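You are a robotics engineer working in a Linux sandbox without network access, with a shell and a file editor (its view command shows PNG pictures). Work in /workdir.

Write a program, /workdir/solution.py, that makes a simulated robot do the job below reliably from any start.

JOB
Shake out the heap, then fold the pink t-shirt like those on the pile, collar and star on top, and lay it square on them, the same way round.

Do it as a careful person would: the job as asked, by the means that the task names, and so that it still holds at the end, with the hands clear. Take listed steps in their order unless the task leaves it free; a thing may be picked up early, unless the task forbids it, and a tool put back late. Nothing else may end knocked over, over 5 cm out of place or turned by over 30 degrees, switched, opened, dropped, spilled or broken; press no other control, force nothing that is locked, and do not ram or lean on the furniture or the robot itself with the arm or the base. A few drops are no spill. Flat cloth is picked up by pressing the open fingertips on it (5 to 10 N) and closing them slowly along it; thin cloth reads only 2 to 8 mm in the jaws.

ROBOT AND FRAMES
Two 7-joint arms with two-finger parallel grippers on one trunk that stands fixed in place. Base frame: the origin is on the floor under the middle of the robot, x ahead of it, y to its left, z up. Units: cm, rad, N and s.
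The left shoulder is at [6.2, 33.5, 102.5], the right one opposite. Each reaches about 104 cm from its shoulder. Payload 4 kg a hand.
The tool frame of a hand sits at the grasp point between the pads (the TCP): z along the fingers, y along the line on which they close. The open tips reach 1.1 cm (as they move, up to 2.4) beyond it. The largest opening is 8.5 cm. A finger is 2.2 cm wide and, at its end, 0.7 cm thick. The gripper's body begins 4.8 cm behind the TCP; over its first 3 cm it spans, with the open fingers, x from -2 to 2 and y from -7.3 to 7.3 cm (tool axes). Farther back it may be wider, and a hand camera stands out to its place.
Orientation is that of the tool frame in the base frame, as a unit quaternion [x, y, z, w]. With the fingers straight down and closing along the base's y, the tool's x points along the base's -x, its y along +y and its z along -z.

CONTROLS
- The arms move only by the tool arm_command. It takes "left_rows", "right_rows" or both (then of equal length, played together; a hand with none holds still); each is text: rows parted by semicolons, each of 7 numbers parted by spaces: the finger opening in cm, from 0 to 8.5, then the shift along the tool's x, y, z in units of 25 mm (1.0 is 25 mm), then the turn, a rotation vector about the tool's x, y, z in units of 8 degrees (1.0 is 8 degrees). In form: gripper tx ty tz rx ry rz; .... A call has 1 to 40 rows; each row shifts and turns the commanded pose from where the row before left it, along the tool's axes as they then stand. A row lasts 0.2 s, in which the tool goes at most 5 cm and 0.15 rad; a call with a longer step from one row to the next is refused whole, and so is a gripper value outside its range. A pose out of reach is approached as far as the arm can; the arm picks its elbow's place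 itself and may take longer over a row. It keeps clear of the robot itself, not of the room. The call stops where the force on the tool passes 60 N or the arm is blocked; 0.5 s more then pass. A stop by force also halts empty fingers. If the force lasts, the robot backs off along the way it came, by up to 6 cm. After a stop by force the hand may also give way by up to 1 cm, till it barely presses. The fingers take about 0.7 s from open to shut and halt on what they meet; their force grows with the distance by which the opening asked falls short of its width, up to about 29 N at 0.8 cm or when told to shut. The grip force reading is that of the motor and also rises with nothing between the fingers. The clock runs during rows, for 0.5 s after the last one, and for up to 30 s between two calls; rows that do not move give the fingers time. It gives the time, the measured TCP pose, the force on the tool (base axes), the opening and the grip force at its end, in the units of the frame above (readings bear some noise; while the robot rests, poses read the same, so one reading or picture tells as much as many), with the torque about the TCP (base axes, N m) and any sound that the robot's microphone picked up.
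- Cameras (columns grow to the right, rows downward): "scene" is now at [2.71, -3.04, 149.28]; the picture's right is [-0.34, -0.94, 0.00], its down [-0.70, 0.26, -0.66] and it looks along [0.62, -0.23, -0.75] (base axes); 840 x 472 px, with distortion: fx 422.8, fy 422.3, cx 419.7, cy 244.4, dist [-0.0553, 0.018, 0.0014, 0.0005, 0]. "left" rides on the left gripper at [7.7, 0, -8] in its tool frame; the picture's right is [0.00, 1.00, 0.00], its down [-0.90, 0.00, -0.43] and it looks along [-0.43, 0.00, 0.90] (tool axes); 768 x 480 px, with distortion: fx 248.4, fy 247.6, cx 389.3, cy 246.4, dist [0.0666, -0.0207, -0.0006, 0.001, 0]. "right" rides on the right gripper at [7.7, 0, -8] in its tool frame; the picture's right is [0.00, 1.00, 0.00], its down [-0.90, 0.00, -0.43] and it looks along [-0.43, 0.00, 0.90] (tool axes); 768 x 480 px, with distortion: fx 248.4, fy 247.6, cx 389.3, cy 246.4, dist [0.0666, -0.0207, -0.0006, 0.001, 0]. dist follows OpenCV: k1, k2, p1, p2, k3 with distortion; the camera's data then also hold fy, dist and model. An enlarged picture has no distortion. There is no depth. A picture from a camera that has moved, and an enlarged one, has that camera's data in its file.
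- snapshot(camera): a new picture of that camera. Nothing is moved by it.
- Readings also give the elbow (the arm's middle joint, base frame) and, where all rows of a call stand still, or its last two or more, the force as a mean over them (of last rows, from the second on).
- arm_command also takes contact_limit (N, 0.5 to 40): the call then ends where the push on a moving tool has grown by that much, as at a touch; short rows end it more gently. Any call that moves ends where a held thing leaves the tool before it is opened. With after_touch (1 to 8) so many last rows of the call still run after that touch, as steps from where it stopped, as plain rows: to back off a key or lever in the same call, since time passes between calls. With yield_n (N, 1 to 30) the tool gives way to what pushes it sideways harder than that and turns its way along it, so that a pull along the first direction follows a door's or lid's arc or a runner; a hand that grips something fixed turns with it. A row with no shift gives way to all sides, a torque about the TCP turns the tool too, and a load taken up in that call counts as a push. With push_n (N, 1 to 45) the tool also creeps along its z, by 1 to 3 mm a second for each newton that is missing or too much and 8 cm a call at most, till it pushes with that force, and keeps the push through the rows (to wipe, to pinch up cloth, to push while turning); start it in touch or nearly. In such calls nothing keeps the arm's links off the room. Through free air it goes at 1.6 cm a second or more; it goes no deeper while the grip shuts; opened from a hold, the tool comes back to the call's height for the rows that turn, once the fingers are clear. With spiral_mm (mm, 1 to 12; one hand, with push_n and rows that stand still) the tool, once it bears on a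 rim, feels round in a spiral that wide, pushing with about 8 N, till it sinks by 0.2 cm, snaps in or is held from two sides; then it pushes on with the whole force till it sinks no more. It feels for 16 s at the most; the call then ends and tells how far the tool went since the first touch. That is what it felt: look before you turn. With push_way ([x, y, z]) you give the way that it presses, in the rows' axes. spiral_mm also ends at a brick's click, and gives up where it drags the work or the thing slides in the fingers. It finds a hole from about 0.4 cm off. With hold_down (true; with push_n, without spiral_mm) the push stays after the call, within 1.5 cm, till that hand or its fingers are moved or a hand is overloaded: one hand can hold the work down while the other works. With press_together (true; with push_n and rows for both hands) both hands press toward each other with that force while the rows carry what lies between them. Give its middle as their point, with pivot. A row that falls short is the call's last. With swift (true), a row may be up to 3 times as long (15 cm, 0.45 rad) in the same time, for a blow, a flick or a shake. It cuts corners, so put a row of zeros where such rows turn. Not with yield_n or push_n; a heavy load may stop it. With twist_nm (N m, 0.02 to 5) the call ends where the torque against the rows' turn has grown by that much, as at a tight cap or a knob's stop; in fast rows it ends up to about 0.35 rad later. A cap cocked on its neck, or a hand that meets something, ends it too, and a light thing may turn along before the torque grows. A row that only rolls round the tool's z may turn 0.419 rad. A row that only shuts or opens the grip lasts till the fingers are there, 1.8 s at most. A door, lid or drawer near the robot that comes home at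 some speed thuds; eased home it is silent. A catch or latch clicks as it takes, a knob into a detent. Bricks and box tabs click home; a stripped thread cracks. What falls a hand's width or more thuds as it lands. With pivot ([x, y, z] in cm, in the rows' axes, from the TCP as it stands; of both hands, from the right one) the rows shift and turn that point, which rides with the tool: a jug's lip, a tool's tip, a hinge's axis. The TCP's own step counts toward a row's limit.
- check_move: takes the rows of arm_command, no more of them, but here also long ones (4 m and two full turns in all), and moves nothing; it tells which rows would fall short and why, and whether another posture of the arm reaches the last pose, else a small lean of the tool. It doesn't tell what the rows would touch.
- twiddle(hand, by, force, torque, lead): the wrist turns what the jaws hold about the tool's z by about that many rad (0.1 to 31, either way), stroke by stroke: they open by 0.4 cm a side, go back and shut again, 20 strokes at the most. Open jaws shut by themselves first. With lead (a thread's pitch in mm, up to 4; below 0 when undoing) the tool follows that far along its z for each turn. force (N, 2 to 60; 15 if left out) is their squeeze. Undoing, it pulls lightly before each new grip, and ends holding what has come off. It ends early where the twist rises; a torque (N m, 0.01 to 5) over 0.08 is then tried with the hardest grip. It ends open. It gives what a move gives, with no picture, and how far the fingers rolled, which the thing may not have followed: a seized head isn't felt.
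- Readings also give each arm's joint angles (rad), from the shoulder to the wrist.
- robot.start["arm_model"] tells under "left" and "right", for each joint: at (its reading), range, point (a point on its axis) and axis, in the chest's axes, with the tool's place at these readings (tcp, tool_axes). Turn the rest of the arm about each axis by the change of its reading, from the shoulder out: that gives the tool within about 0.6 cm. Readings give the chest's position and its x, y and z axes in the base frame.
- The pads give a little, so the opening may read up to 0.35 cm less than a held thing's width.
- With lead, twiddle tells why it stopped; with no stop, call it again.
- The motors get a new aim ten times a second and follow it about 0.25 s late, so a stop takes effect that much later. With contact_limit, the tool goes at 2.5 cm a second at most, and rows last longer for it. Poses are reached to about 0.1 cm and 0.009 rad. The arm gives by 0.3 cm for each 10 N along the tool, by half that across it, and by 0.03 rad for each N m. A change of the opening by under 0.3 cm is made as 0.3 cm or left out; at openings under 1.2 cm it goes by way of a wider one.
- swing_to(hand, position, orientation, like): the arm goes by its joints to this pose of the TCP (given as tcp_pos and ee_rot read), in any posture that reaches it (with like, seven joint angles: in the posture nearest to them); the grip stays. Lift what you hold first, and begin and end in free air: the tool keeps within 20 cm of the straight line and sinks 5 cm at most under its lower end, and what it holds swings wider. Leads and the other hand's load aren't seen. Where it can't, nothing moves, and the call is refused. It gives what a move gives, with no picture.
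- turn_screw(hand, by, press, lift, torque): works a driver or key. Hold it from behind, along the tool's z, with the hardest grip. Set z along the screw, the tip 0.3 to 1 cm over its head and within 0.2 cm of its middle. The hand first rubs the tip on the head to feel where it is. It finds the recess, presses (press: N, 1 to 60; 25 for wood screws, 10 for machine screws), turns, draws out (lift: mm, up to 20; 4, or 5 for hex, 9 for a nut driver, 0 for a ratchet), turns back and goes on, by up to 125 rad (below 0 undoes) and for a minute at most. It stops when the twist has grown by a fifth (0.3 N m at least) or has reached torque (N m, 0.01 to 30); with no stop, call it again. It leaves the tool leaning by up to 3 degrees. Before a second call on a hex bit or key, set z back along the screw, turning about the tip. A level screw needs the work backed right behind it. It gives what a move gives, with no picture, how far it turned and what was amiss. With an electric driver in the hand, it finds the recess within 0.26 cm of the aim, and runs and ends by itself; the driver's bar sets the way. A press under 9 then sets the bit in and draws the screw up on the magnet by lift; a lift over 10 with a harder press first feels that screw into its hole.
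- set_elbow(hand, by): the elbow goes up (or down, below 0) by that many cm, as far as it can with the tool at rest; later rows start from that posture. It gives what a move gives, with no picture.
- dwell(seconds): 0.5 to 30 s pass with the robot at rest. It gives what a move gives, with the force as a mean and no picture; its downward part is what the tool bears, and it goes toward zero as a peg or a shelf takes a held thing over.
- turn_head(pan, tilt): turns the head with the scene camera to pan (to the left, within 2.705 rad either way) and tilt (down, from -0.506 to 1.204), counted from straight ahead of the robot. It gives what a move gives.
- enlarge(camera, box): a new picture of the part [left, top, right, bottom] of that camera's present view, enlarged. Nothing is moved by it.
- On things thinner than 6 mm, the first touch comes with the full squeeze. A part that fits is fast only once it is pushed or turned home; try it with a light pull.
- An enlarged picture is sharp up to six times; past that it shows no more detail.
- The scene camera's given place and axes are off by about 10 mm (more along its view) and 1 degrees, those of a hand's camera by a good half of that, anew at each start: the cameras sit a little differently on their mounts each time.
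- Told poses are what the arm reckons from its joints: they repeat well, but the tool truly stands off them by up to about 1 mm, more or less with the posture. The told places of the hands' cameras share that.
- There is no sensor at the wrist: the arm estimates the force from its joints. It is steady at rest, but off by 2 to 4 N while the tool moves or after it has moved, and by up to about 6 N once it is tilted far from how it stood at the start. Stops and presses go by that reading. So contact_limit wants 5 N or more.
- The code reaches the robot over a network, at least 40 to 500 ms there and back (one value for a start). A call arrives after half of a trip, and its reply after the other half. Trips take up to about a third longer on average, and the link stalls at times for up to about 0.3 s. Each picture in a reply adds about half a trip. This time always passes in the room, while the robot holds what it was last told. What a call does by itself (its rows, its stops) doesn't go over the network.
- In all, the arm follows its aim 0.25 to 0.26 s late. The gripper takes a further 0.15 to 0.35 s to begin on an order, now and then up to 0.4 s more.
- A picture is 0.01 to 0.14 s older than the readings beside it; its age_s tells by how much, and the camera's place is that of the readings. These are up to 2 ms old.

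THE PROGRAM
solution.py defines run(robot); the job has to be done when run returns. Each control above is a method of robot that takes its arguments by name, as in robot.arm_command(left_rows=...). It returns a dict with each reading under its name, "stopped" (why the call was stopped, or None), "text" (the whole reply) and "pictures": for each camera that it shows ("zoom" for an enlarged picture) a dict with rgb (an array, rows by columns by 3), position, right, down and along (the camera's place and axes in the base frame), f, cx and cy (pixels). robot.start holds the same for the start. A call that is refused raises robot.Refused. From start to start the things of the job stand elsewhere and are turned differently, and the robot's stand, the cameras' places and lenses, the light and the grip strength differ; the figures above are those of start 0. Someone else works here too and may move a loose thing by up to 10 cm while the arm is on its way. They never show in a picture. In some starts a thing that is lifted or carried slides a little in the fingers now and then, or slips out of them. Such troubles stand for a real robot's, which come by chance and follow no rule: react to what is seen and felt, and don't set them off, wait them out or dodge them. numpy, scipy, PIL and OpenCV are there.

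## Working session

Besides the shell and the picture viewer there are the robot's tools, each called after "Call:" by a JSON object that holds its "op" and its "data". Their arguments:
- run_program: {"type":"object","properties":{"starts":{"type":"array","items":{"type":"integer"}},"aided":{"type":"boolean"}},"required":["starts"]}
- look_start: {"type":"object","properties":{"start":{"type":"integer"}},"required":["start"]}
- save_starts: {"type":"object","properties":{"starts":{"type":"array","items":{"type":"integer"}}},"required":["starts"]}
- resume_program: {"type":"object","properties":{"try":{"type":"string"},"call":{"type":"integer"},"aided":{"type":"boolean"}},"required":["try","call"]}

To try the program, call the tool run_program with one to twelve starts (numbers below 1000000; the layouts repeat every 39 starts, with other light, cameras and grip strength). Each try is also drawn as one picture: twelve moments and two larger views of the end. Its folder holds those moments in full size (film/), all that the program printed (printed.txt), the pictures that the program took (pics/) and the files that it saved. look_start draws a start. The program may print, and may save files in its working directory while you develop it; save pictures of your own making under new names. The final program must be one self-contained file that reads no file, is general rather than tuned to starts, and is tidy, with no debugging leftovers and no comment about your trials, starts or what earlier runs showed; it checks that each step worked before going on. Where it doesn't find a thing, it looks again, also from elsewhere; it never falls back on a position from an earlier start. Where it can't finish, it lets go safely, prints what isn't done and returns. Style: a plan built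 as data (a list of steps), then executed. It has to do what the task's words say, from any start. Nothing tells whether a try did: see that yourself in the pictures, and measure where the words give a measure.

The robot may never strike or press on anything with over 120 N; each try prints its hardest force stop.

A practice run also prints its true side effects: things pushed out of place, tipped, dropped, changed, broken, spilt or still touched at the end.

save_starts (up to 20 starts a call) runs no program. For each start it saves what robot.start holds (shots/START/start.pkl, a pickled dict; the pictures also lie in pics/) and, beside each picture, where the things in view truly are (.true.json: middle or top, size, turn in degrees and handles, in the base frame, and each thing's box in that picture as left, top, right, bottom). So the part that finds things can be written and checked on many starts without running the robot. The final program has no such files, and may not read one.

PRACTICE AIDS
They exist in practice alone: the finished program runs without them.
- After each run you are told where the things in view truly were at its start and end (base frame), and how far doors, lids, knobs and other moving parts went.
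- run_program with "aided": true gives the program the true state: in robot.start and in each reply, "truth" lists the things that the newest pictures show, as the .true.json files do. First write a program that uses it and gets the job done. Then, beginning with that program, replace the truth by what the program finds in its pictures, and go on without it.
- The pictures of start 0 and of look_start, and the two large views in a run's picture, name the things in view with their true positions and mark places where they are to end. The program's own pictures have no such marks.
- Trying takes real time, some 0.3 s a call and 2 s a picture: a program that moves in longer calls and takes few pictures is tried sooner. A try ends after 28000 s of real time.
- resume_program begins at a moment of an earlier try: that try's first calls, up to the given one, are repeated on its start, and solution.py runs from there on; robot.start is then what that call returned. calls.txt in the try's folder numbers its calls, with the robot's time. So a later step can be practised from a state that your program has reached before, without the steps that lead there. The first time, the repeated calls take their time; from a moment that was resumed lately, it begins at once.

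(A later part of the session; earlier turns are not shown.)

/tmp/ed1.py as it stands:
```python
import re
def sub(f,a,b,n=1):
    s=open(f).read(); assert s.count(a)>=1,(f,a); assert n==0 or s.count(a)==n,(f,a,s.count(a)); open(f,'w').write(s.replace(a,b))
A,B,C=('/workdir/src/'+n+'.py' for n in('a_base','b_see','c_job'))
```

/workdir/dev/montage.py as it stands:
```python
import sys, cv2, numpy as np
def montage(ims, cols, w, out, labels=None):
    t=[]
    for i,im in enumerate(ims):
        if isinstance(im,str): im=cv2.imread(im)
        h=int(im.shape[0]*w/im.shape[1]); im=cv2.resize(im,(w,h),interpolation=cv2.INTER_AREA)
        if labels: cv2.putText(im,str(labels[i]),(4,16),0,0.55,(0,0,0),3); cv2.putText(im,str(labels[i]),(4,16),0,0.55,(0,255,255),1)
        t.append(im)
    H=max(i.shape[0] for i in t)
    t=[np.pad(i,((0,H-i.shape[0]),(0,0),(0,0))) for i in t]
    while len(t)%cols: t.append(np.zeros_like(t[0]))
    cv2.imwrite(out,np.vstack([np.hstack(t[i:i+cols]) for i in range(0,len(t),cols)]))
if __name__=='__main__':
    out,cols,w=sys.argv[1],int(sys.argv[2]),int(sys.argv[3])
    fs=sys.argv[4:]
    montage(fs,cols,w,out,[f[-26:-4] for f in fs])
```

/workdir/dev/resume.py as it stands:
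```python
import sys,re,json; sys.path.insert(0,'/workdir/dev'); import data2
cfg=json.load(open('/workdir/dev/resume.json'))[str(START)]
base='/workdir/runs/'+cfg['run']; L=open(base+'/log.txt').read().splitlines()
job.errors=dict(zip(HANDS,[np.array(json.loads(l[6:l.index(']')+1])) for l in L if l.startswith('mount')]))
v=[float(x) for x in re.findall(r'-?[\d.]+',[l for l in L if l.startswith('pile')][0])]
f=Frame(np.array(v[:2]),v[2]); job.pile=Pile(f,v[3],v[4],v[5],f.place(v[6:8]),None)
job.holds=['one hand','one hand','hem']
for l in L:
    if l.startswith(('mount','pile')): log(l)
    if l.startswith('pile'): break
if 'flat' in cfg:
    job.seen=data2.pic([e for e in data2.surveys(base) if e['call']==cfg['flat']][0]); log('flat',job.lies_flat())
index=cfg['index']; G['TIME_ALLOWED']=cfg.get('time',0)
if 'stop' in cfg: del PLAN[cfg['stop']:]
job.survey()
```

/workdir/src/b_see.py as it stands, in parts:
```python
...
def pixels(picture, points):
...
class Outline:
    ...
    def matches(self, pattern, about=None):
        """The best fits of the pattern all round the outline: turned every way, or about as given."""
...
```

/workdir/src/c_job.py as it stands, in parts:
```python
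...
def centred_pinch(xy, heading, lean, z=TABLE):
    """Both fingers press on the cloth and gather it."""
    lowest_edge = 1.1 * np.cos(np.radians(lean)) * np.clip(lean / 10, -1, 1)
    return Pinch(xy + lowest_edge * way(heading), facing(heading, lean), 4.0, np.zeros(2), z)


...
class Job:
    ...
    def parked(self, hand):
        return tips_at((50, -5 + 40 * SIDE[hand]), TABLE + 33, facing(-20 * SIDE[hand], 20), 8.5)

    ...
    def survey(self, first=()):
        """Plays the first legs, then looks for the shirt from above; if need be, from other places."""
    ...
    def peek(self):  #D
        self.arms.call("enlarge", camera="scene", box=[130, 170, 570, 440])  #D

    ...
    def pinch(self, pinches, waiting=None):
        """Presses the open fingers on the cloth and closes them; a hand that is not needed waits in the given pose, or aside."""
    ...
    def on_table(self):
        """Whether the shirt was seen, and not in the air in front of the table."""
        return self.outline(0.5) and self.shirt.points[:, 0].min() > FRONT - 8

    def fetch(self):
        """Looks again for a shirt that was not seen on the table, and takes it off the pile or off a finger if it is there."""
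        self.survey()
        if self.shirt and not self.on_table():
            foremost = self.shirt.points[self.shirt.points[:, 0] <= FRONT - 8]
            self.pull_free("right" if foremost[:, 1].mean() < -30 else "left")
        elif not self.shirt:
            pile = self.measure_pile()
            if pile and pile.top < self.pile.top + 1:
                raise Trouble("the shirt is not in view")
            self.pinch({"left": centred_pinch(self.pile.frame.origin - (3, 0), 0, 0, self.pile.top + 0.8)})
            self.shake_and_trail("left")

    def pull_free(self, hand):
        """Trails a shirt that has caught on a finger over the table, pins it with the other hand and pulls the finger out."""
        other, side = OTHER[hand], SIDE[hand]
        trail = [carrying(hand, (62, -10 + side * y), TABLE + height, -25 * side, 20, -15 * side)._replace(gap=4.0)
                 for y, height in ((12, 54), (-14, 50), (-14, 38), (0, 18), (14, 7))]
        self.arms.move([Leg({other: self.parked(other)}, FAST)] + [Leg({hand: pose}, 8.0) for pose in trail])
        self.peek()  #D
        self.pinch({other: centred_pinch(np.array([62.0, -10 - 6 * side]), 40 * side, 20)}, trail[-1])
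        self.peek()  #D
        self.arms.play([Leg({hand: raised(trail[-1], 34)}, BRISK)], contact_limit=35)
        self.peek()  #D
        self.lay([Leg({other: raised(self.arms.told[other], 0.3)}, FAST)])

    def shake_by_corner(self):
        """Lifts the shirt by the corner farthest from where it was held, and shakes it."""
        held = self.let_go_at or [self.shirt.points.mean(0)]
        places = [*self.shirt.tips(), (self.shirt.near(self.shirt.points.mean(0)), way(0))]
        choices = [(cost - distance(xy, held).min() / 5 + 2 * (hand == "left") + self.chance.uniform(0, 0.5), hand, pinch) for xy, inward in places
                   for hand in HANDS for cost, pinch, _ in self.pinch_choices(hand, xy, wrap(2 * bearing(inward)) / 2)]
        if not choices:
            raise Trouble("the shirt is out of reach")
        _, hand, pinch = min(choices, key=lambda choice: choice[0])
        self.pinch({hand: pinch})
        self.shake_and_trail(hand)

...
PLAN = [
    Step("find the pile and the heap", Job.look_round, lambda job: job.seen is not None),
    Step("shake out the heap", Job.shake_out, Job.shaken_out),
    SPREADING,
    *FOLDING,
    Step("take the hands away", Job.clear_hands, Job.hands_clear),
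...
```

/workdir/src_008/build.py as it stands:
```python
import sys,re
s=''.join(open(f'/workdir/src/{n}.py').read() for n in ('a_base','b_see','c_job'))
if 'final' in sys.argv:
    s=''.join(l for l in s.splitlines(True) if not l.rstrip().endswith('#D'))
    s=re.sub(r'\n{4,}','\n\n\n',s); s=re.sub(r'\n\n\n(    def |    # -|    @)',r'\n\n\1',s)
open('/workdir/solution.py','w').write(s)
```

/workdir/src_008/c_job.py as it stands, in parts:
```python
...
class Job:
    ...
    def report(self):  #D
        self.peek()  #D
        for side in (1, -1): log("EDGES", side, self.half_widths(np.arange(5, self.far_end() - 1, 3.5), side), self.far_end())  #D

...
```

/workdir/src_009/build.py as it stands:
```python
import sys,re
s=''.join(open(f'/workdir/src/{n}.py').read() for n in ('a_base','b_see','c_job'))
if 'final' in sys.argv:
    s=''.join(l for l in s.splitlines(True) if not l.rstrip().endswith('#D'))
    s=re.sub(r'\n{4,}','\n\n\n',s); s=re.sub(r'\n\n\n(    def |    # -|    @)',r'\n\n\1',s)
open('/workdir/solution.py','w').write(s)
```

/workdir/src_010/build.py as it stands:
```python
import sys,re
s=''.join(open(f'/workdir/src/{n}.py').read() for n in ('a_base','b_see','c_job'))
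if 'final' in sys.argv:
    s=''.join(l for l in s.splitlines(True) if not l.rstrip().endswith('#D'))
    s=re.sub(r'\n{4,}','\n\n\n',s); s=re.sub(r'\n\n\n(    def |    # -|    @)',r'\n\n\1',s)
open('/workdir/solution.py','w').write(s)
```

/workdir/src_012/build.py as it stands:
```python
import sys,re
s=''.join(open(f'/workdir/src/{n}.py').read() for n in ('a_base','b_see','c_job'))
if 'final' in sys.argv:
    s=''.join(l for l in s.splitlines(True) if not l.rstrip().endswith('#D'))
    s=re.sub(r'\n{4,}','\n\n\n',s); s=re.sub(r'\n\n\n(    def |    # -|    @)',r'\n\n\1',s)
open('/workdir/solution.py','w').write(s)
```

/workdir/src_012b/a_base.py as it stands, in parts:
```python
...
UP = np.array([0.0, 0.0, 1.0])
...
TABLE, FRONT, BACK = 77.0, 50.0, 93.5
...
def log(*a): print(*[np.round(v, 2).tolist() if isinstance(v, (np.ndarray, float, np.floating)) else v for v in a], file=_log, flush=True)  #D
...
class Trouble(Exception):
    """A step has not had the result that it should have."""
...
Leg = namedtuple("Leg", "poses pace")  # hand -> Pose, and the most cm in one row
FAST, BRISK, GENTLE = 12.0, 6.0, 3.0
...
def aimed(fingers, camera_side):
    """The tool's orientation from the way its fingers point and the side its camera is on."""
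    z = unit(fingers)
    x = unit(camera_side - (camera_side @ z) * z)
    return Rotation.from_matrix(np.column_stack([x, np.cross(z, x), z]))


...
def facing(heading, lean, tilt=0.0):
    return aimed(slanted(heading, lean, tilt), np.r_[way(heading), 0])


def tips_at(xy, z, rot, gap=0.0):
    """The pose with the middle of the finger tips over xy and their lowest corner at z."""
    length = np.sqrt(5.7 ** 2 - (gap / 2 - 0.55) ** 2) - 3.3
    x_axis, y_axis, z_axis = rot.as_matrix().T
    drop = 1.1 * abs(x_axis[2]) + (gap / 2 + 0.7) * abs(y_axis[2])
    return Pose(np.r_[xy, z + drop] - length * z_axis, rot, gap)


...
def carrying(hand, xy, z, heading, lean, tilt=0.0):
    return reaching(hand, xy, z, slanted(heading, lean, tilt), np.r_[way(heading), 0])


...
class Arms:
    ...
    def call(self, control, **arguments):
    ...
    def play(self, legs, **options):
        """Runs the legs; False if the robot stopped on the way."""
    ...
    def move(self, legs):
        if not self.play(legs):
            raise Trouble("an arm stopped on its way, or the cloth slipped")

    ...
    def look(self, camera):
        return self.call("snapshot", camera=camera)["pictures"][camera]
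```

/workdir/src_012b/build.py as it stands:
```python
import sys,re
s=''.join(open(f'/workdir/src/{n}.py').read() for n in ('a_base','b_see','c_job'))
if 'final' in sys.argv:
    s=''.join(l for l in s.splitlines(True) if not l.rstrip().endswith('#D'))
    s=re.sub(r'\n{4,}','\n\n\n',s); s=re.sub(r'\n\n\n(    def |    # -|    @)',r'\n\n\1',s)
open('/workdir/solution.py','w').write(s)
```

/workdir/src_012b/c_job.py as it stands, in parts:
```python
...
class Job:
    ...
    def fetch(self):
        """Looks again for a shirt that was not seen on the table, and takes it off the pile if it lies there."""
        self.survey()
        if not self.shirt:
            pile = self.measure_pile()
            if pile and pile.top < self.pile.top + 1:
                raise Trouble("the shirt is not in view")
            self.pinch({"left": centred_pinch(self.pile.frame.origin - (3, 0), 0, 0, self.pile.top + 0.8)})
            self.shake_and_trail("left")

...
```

View /workdir/view/s13.png

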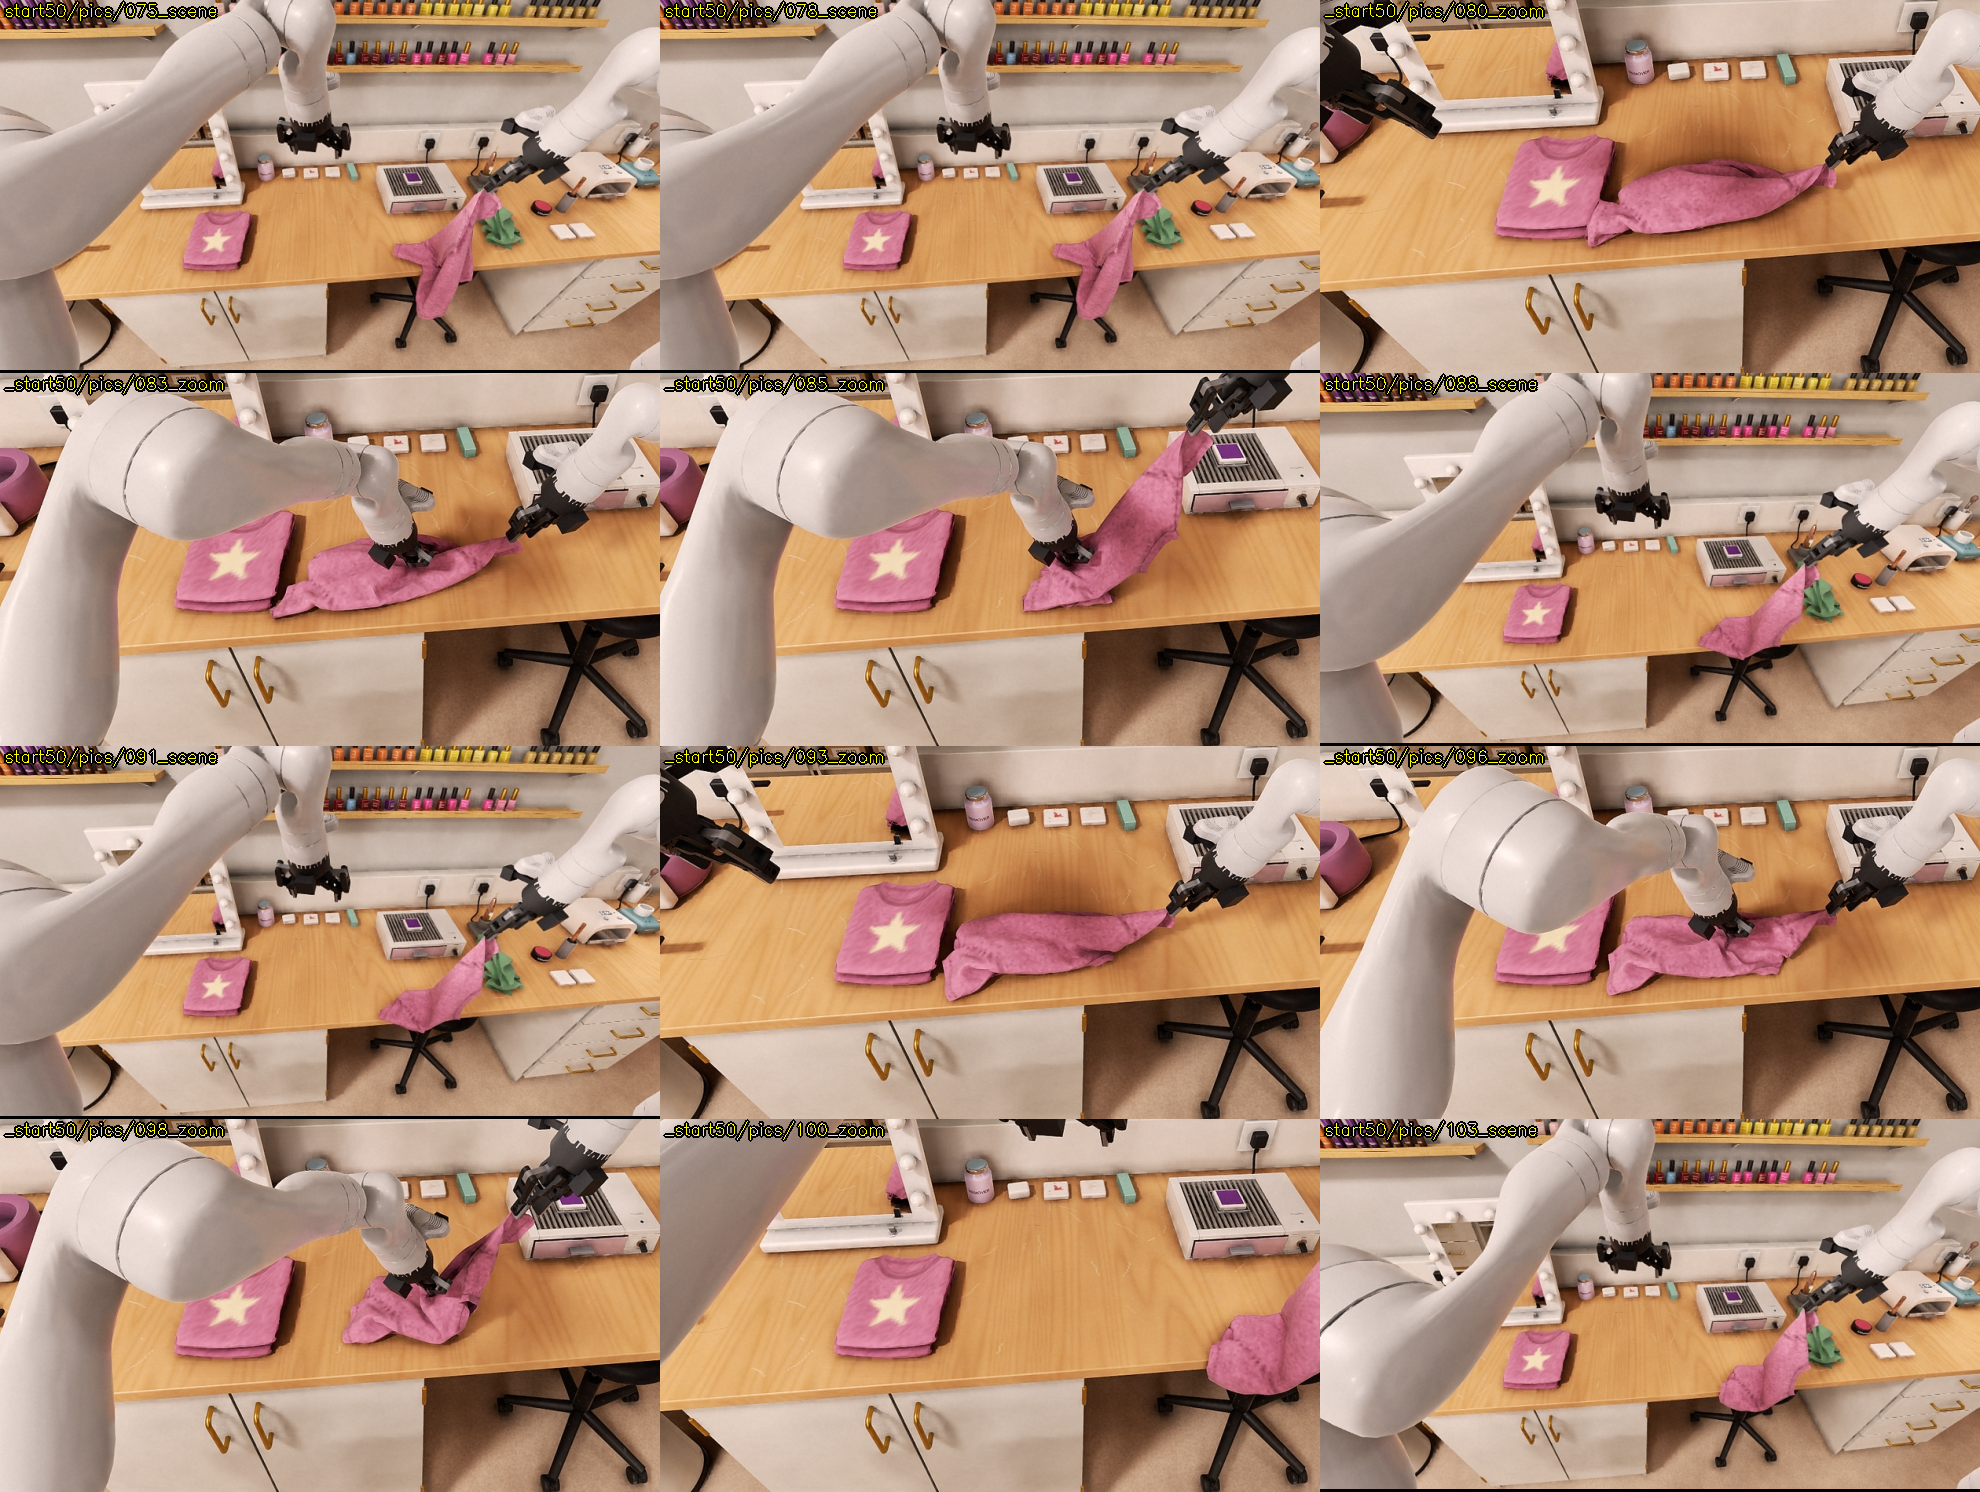

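```bash
cd /workdir; cp dev/resume.py dev/resume_std.py; cat >> dev/resume.py <<'E'
A=job.arms; h='right'
def at(y,height,rot,gap): return tips_at((62,y),TABLE+height,rot,gap)
def shots(tag):
    log('SHOT',tag)
    A.call('enlarge',camera='right',box=[230,230,550,430])
    p=A.reading['right_tcp_pos']; c=pixels(sc,np.array([[p]],float))[0,0]
    A.call('enlarge',camera='scene',box=[int(max(c[0]-60,0)),int(max(c[1]-40,0)),int(max(c[0]-60,0))+120,int(max(c[1]-40,0))+90])
sc=A.look('scene')
A.move([Leg({'left':job.parked('left')},FAST),Leg({h:at(-14,45,facing(10,20),8.5)},8.),Leg({h:at(-14,30,facing(10,10),8.5)},8.)]); shots('open')
A.move([Leg({h:at(-14,30,facing(10,10),4)},8.)]+[Leg({},FAST)]*3); shots('4')
A.move([Leg({h:at(-14,30,facing(-50,10),4)},8.)]); shots('turned')
A.move([Leg({h:at(-14,30,facing(70,10),4)},8.)]); shots('turned2')
A.move([Leg({h:at(-14,35,facing(10,95) if 0 else aimed(np.array([1,0.2,0.3]),UP),8.5)},8.)]); shots('fingers ahead')
index=len(PLAN)
E
python src/build.py
```

```text
(no output)
```

Call:
{"op": "resume_program", "data": {"try": "012_start50", "call": 53}}

```text
start 50: the program ran to its end; ended at 158 s after 19 calls; force stops 0; side effects: wj tee is still touched; picture: runs/014_start50/film.png
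truly, at the start (base frame, cm): pink t-shirt middle [62.9, -24.8, 79.7], its own corners (two of the hem, then the upper outer ends) [[62.6, -23.8, 77.1], [61.5, -29.6, 77.1], [60.7, -33.5, 77.2], [64.7, -15.8, 77.1]], the middle of its top edge [55.2, -32.2, 77.3], 24% lying open; folded pink t-shirt middle [66.9, 27.2, 80.1], turned -92.0 degrees; folded pink t-shirt middle [66.7, 27.3, 78.0], turned -95.0 degrees
truly, at the end (base frame, cm): pink t-shirt middle [61.1, -6.3, 88.1], its own corners (two of the hem, then the upper outer ends) [[48.9, -8.9, 71.6], [67.1, -9.2, 77.9], [59.8, -11.5, 110.5], [63.9, -8.2, 77.1]], the middle of its top edge [56.3, -4.8, 93.7], 16% lying open; folded pink t-shirt middle [66.9, 27.2, 80.1], turned -92.0 degrees; folded pink t-shirt middle [66.7, 27.3, 78.0], turned -95.0 degrees; make-up mirror middle [88.2, 40.5, 99.5], turned -90.0 degrees; worn gel swatch middle [84.2, -40.5, 84.7], turned -90.0 degrees
truly, parts that move: dust extractor switch turns from -18 (shut) to 18 (open) degrees: -18 at the start, -18 to -18 on the way, -18 at the end; dust extractor drawer slides from 0 (shut) to 160 (open) mm: -0 at the start, -0 to -0 on the way, -0 at the end
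```

```bash
cd /workdir; R=$(ls -d runs/014*); grep -v "^  T" $R/log.txt | cut -c1-200; python dev/montage.py view/s14.png 4 500 $(ls $R/pics/*_zoom.png | sort)
```

```text
mount [-0.01, 0.31, 0.76, -1.31, 0.25, 0.93] 715 611
mount [0.44, 0.45, 0.46, 0.27, -0.62, -0.18] 403 258
pile [66.21, 27.27] -3.29 21.8 18.6 80.6 star [-2.39, -0.06] 41.31
#1 t=139.6 n=2 real=10  l:[57.59, -3.82, 116.36] g8.51 F[-1.2, 2.0, 3.5] q[1.335, -0.396] r:[49.63, -45.25, 111.43] g8.51 F[-1.0, 1.4, -1.0] q[1.199, 0.791]
  P 2 snapshot left
  P 3 snapshot scene
SURVEY 451.62 [40.0, -60.0] [60.0, -27.0]
  P 4 snapshot scene
#5 t=144.5 n=11 real=31  l:[49.81, 35.18, 111.41] g8.51 F[-1.8, 2.0, 3.1] q[1.152, 0.618] r:[61.8, -14.11, 108.33] g8.51 F[-0.8, 1.4, -2.2] q[1.445, -0.337]
SHOT open
  P 6 enlarge right
  P 7 enlarge scene
#8 t=146.7 n=4 real=11  r:[61.61, -14.13, 109.5] g4.0 F[-1.5, 0.9, -1.5] q[1.487, -0.328]
SHOT 4
  P 9 enlarge right
  P 10 enlarge scene
#11 t=149.0 n=4 real=11  r:[61.74, -13.72, 109.49] g4.0 F[-1.0, 1.2, -0.4] q[1.665, -1.147]
SHOT turned
  P 12 enlarge right
  P 13 enlarge scene
#14 t=152.1 n=8 real=19  r:[61.9, -14.47, 109.46] g4.0 F[-1.3, 0.9, -1.0] q[1.651, 0.611]
SHOT turned2
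  P 15 enlarge right
  P 16 enlarge scene
#17 t=157.2 n=8 real=38  r:[60.99, -14.46, 112.92] g8.51 F[-0.4, 1.7, 0.9] q[-1.824, 0.264]
SHOT fingers ahead
  P 18 enlarge right
  P 19 enlarge scene
```

View /workdir/view/s14.png

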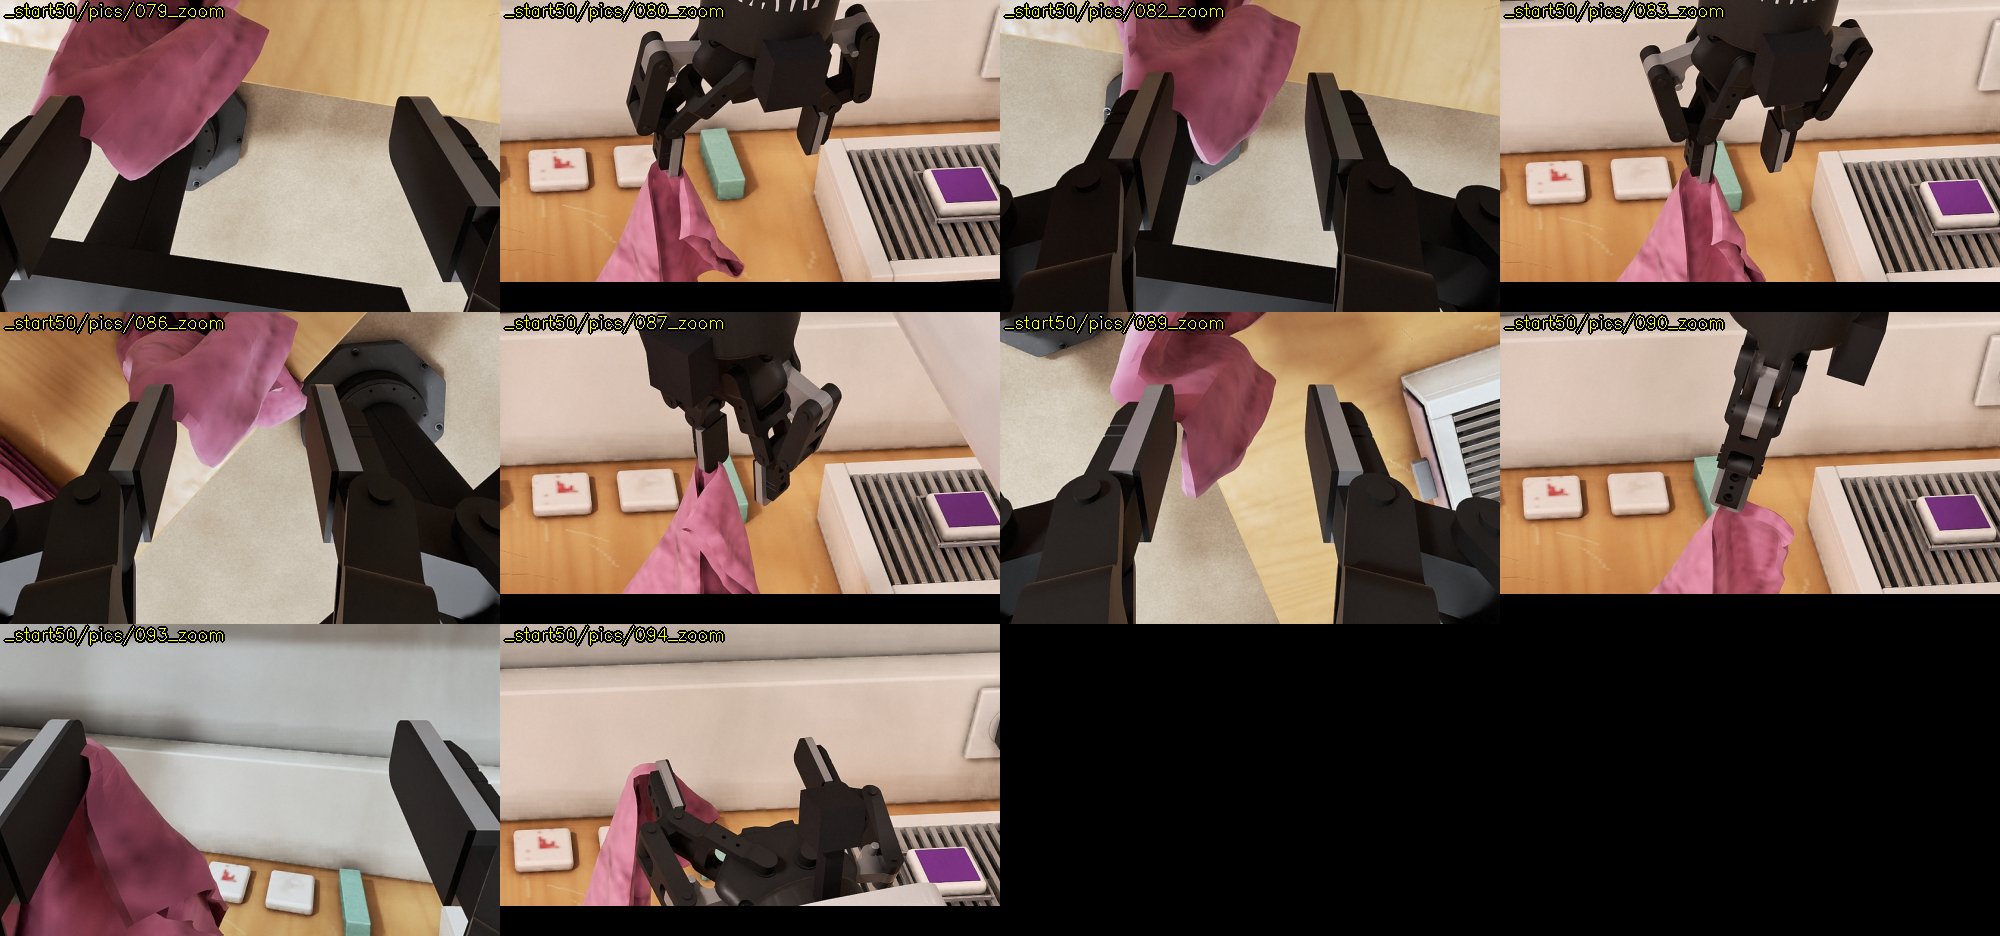

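```bash
cd /workdir; cp dev/resume_std.py dev/resume.py; cat >> dev/resume.py <<'E'
A=job.arms; h='right'
trail=[carrying(h,(62,-10-y),TABLE+height,25,20,15)._replace(gap=4.0) for y,height in ((12,54),(-14,50),(-14,38),(0,18),(14,7))]
A.move([Leg({'left':job.parked('left')},FAST)]+[Leg({h:p},8.) for p in trail])
job.pinch({'left':centred_pinch(np.array([62.,-5.]),-40,20)},trail[-1])
for tag,rot in (('+y',facing(0,10)),('x',facing(85,0)),('-x',facing(-80,0)),('back',facing(10,10,-40))):
    A.move([Leg({h:tips_at((62,-23),TABLE+5,rot,4.)},8.)])
    ok=A.play([Leg({h:tips_at((62,-41),TABLE+(5 if tag!='back' else 9),rot,4.)},2.)],contact_limit=22)
    log('PULL',tag,ok,A.reading['left_finger_gap']); job.peek()
    if ok: break
    A.move([Leg({h:A.told[h]._replace(pos=A.told[h].pos+(0,4,0))},4.)])
index=len(PLAN)
E
python src/build.py
```

```text
(no output)
```

Call:
{"op": "resume_program", "data": {"try": "012_start50", "call": 53}}

```text
start 50: the program ran to its end; ended at 161 s after 8 calls; force stops 0; side effects: wj tee is still touched; picture: runs/015_start50/film.png
truly, at the start (base frame, cm): pink t-shirt middle [62.9, -24.8, 79.7], its own corners (two of the hem, then the upper outer ends) [[62.6, -23.8, 77.1], [61.5, -29.6, 77.1], [60.7, -33.5, 77.2], [64.7, -15.8, 77.1]], the middle of its top edge [55.2, -32.2, 77.3], 24% lying open; folded pink t-shirt middle [66.9, 27.2, 80.1], turned -92.0 degrees; folded pink t-shirt middle [66.7, 27.3, 78.0], turned -95.0 degrees
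truly, at the end (base frame, cm): pink t-shirt middle [60.6, -9.5, 78.9], its own corners (two of the hem, then the upper outer ends) [[56.8, -6.2, 77.4], [68.3, -2.3, 77.1], [64.0, -37.8, 80.6], [54.7, 8.2, 77.1]], the middle of its top edge [61.2, -16.1, 77.2], 34% lying open; dust extractor switch middle [73.1, -54.0, 79.9], turned to -18.0 degrees (shut -18.0, open 18.0); dust extractor drawer middle [81.1, -40.5, 78.9], slid to -0.0 (shut 0.0, open 16.0); dust filter middle [82.2, -40.5, 79.8], turned -90.0 degrees; worn gel swatch middle [84.2, -40.5, 84.7], turned -90.0 degrees; dust extractor middle [84.2, -43.5, 80.7], turned -90.0 degrees; green towel middle [66.1, -65.9, 79.7], its own corners [[68.4, -59.2, 77.3], [55.0, -66.3, 77.3], [56.1, -64.7, 81.3], [81.4, -66.7, 80.5]], 23% lying open; folded pink t-shirt middle [66.9, 27.2, 80.1], turned -92.0 degrees; folded pink t-shirt middle [66.7, 27.3, 78.0], turned -95.0 degrees; painted swatch middle [99.2, -3.5, 77.7], turned -90.0 degrees; dull acrylic swatch middle [99.2, -12.5, 77.7], turned -90.0 degrees; shine block middle [98.2, -20.5, 78.3], turned -86.0 degrees; dust extractor cord middle [99.8, -51.5, 79.1]; nail drill dock middle [86.2, -71.5, 80.2], turned -90.0 degrees; nail drill middle [87.0, -71.5, 87.8], turned -90.0 degrees; remover dispenser middle [99.2, 14.5, 81.7], turned -90.0 degrees
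truly, parts that move: dust extractor switch turns from -18 (shut) to 18 (open) degrees: -18 at the start, -18 to -18 on the way, -18 at the end; dust extractor drawer slides from 0 (shut) to 160 (open) mm: -0 at the start, -0 to -0 on the way, -0 at the end; make-up mirror switch turns from -18 (shut) to 18 (open) degrees: -18 at the start, -18 to -18 on the way, -18 at the end; nail cupboard right door turns from 0 (shut) to 100 (open) degrees: 0 at the start, 0 to 0 on the way, 0 at the end; nail drill switch slides from 0 (shut) to 12 (open) mm: -0 at the start, -0 to -0 on the way, -0 at the end
```

```bash
cd /workdir; R=$(ls -d runs/015*); grep -v "^  T" $R/log.txt | cut -c1-250; python dev/montage.py view/s15.png 2 700 $(ls $R/pics/*_zoom.png | sort)
```

```text
mount [-0.01, 0.31, 0.76, -1.31, 0.25, 0.93] 715 611
mount [0.44, 0.45, 0.46, 0.27, -0.62, -0.18] 403 258
pile [66.21, 27.27] -3.29 21.8 18.6 80.6 star [-2.39, -0.06] 41.31
#1 t=139.6 n=2 real=8  l:[57.59, -3.82, 116.36] g8.51 F[-1.1, 2.1, 3.4] q[1.335, -0.396] r:[49.63, -45.25, 111.43] g8.51 F[-0.9, 1.2, -1.0] q[1.199, 0.791]
  P 2 snapshot left
  P 3 snapshot scene
SURVEY 451.69 [40.0, -60.0] [60.0, -27.0]
#4 t=146.9 n=22 real=64  l:[49.77, 35.15, 111.4] g8.51 F[-1.9, 3.3, 2.5] q[1.155, 0.607] r:[61.45, -24.81, 86.83] g4.0 F[-1.1, 1.7, -0.6] q[0.656, 0.424]
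PINCH {'left': ([62.8, -5.7], [0.26, -0.22, -0.94], -40)}
#5 t=151.2 n=14 real=95  l:[62.33, -5.11, 79.97] g0.22 F[1.0, 2.0, 6.5] q[0.555, 0.304] r:[61.47, -24.88, 86.8] g4.0 F[-1.6, 2.2, -1.5] q[0.658, 0.426]
#6 t=152.8 n=2 real=16  r:[61.52, -23.11, 84.45] g4.0 F[-1.0, 0.1, -0.8] q[0.721, -0.113]
#7 t=160.7 n=9 real=69  r:[61.42, -40.06, 84.27] g4.11 F[-2.1, 14.0, -2.3] q[0.714, 0.251]
PULL +y True 0.07
  P 8 enlarge scene
```

```bash
cd /workdir; cp dev/resume_std.py dev/resume.py; cat >> dev/resume.py <<'E'
A=job.arms; h='right'
trail=[carrying(h,(62,-10-y),TABLE+height,25,20,15)._replace(gap=4.0) for y,height in ((12,54),(-14,50),(-14,38),(0,18),(14,7))]
A.move([Leg({'left':job.parked('left')},FAST)]+[Leg({h:p},8.) for p in trail])
job.pinch({'left':centred_pinch(np.array([62.,-5.]),-40,20)},trail[-1])
for tag,rot,z in (('x',facing(85,0),5),('-x',facing(-85,0),5),('back',facing(20,10,-45),6),('rub',facing(85,0),-0.4)):
    A.move([Leg({h:tips_at((62,-31),TABLE+4,rot,4.)},8.),Leg({h:tips_at((62,-32),TABLE+z,rot,4.)},8.)])
    ok=A.play([Leg({h:tips_at((62,-44),TABLE+z,rot,4.)},3.)],contact_limit=16 if z>0 else 30)
    log('PULL',tag,ok,A.reading['left_finger_gap']); job.peek()
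    A.move([Leg({h:A.told[h]._replace(pos=A.told[h].pos+(0,3,4))},4.)])
job.peek()
index=len(PLAN)
E
python src/build.py
```

```text
(no output)
```

Call:
{"op": "resume_program", "data": {"try": "012_start50", "call": 53}}

```text
start 50: the program ran to its end; ended at 182 s after 22 calls; force stops 0; side effects: wj tee is still touched; picture: runs/016_start50/film.png
truly, at the start (base frame, cm): pink t-shirt middle [62.9, -24.8, 79.7], its own corners (two of the hem, then the upper outer ends) [[62.6, -23.8, 77.1], [61.5, -29.6, 77.1], [60.7, -33.5, 77.2], [64.7, -15.8, 77.1]], the middle of its top edge [55.2, -32.2, 77.3], 24% lying open; folded pink t-shirt middle [66.9, 27.2, 80.1], turned -92.0 degrees; folded pink t-shirt middle [66.7, 27.3, 78.0], turned -95.0 degrees
truly, at the end (base frame, cm): pink t-shirt middle [58.9, -13.3, 78.5], its own corners (two of the hem, then the upper outer ends) [[55.9, -10.6, 77.2], [67.3, -6.2, 77.2], [62.5, -37.1, 79.4], [51.7, 3.6, 77.1]], the middle of its top edge [59.3, -20.4, 77.2], 37% lying open; dust extractor drawer middle [81.1, -40.5, 78.9], slid to -0.0 (shut 0.0, open 16.0); dust extractor switch middle [73.1, -54.0, 79.9], turned to -18.0 degrees (shut -18.0, open 18.0); dust filter middle [82.2, -40.5, 79.8], turned -90.0 degrees; worn gel swatch middle [84.2, -40.5, 84.7], turned -90.0 degrees; dust extractor middle [84.2, -43.5, 80.7], turned -90.0 degrees; green towel middle [66.1, -65.9, 79.7], its own corners [[68.4, -59.2, 77.3], [55.0, -66.3, 77.3], [56.1, -64.7, 81.3], [81.4, -66.7, 80.5]], 23% lying open; shine block middle [98.2, -20.5, 78.3], turned -86.0 degrees; dull acrylic swatch middle [99.2, -12.5, 77.7], turned -90.0 degrees; dust extractor cord middle [99.8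, -51.5, 79.1]; painted swatch middle [99.2, -3.5, 77.7], turned -90.0 degrees; nail drill switch middle [85.4, -71.5, 87.0], slid to -0.0 (shut 0.0, open 1.2); folded pink t-shirt middle [66.9, 27.2, 80.1], turned -92.0 degrees; nail drill dock middle [86.2, -71.5, 80.2], turned -90.0 degrees; nail drill middle [87.0, -71.5, 87.8], turned -90.0 degrees; folded pink t-shirt middle [66.7, 27.3, 78.0], turned -95.0 degrees
truly, parts that move: dust extractor switch turns from -18 (shut) to 18 (open) degrees: -18 at the start, -18 to -18 on the way, -18 at the end; dust extractor drawer slides from 0 (shut) to 160 (open) mm: -0 at the start, -0 to -0 on the way, -0 at the end; make-up mirror switch turns from -18 (shut) to 18 (open) degrees: -18 at the start, -18 to -18 on the way, -18 at the end; nail cupboard right door turns from 0 (shut) to 100 (open) degrees: 0 at the start, 0 to 0 on the way, 0 at the end; nail drill switch slides from 0 (shut) to 12 (open) mm: -0 at the start, -0 to -0 on the way, -0 at the end
```

```bash
cd /workdir; R=$(ls -d runs/016*); grep -v "^  T" $R/log.txt | cut -c1-250; python dev/montage.py view/s16.png 3 640 $(ls $R/pics/*_zoom.png | sort)
```

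```text
mount [-0.01, 0.31, 0.76, -1.31, 0.25, 0.93] 715 611
mount [0.44, 0.45, 0.46, 0.27, -0.62, -0.18] 403 258
pile [66.21, 27.27] -3.29 21.8 18.6 80.6 star [-2.39, -0.06] 41.31
#1 t=139.6 n=2 real=9  l:[57.59, -3.82, 116.36] g8.51 F[-1.2, 2.0, 3.5] q[1.335, -0.396] r:[49.63, -45.25, 111.43] g8.51 F[-1.0, 1.4, -1.0] q[1.199, 0.791]
  P 2 snapshot left
  P 3 snapshot scene
SURVEY 451.62 [40.0, -60.0] [60.0, -27.0]
#4 t=146.2 n=22 real=44  l:[49.79, 35.17, 111.41] g8.51 F[-2.1, 2.9, 2.4] q[1.155, 0.609] r:[61.35, -24.86, 86.78] g4.0 F[-1.8, 1.0, -1.2] q[0.663, 0.436]
PINCH {'left': ([62.8, -5.7], [0.26, -0.22, -0.94], -40)}
#5 t=150.2 n=14 real=38  l:[62.34, -5.1, 79.95] g0.22 F[-0.2, 2.2, 7.2] q[0.555, 0.314] r:[61.4, -24.91, 86.81] g4.0 F[-1.4, 2.6, -1.0] q[0.667, 0.429]
#6 t=152.1 n=6 real=17  r:[61.95, -31.03, 84.2] g3.96 F[1.1, 14.9, -3.7] q[1.052, 1.133]
#7 t=155.2 n=4 real=25 stopped in row 2 (right hand): the force on the tool changed by as muc r:[62.1, -34.07, 84.02] g3.96 F[-0.9, 12.9, -2.5] q[1.047, 1.199]
PULL x False 0.18
  P 8 enlarge scene
#9 t=156.7 n=2 real=8  r:[62.01, -31.45, 87.88] g3.96 F[-0.5, 6.6, -3.7] q[1.131, 1.169]
#10 t=160.2 n=13 real=30  r:[61.91, -32.14, 84.18] g4.0 F[-1.8, 9.3, -1.0] q[1.033, -1.248]
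#11 t=163.5 n=4 real=35 stopped in row 3 (right hand): the force on the tool changed by as muc r:[61.71, -35.43, 84.0] g4.0 F[-1.7, 9.8, -1.1] q[1.052, -1.136]
   TWIST 0.05
PULL -x False 0.18
  P 12 enlarge scene
#13 t=164.9 n=2 real=9  r:[61.76, -32.94, 87.97] g4.0 F[-1.4, 5.1, -3.5] q[1.134, -1.213]
#14 t=167.4 n=9 real=20  r:[61.26, -31.21, 86.61] g4.0 F[-1.0, 2.6, 0.4] q[0.723, -0.576]
#15 t=171.2 n=5 real=33 stopped in row 4 (right hand): the force on the tool changed by as muc r:[61.55, -35.79, 86.54] g4.07 F[-1.8, 9.4, -0.6] q[0.562, -0.553]
PULL back False 0.18
  P 16 enlarge scene
#17 t=172.6 n=2 real=10  r:[61.5, -33.22, 90.46] g4.03 F[-1.6, 4.4, -1.2] q[0.709, -0.485]
#18 t=175.0 n=6 real=19  r:[62.1, -32.64, 79.72] g4.03 F[-2.3, 3.2, 15.6] q[1.084, 0.92]
   MISSED 1.11 {'right': [62.0, -32.0, 78.8]} []
#19 t=180.3 n=4 real=43 stopped in row 4 (right hand): the force on the tool changed by as muc r:[62.12, -39.88, 79.52] g4.07 F[0.0, 12.3, 3.9] q[1.073, 1.115]
PULL rub False 0.18
  P 20 enlarge scene
#21 t=181.7 n=2 real=13  r:[62.04, -37.58, 83.14] g4.0 F[-0.7, 3.7, -1.0] q[1.129, 1.082]
  P 22 enlarge scene
```

```bash
cd /workdir; cp dev/resume_std.py dev/resume.py; python - <<'E'
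exec(open('/tmp/ed1.py').read())
s=open(C).read()
a=s.index('    def pull_free(self, hand):'); b=s.index('    def shake_by_corner(self):')
open(C,'w').write(s[:a]+s[b:])
sub(C,'''        """Looks again for a shirt that was not seen on the table, and takes it off the pile or off a finger if it is there."""
        self.survey()
        if self.shirt and not self.on_table():
            foremost = self.shirt.points[self.shirt.points[:, 0] <= FRONT - 8]
            self.pull_free("right" if foremost[:, 1].mean() < -30 else "left")
        elif not self.shirt:
''','''        """Looks again for a shirt that was not seen on the table, and takes it off the pile if it lies there."""
        self.survey()
        if self.shirt and not self.on_table():
            raise Trouble("the shirt has caught on a hand, or is off the table")
        if not self.shirt:
''')
E
python src/build.py; cd dev; python t7.py 2 3 | tail -5; cd ..
cp -r src src_017
```

```text
STEP turn the right corner in 486.8
TROUBLE back to spreading from turn the right corner in
STEP spread it face down 495.4
Not done: spread it face down; turn the right corner in; turn the left corner in; fold the right side in; fold the left side in; fold the hem to the collar; lay it on the pile; take the hands away
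end 509.3999999999998
```

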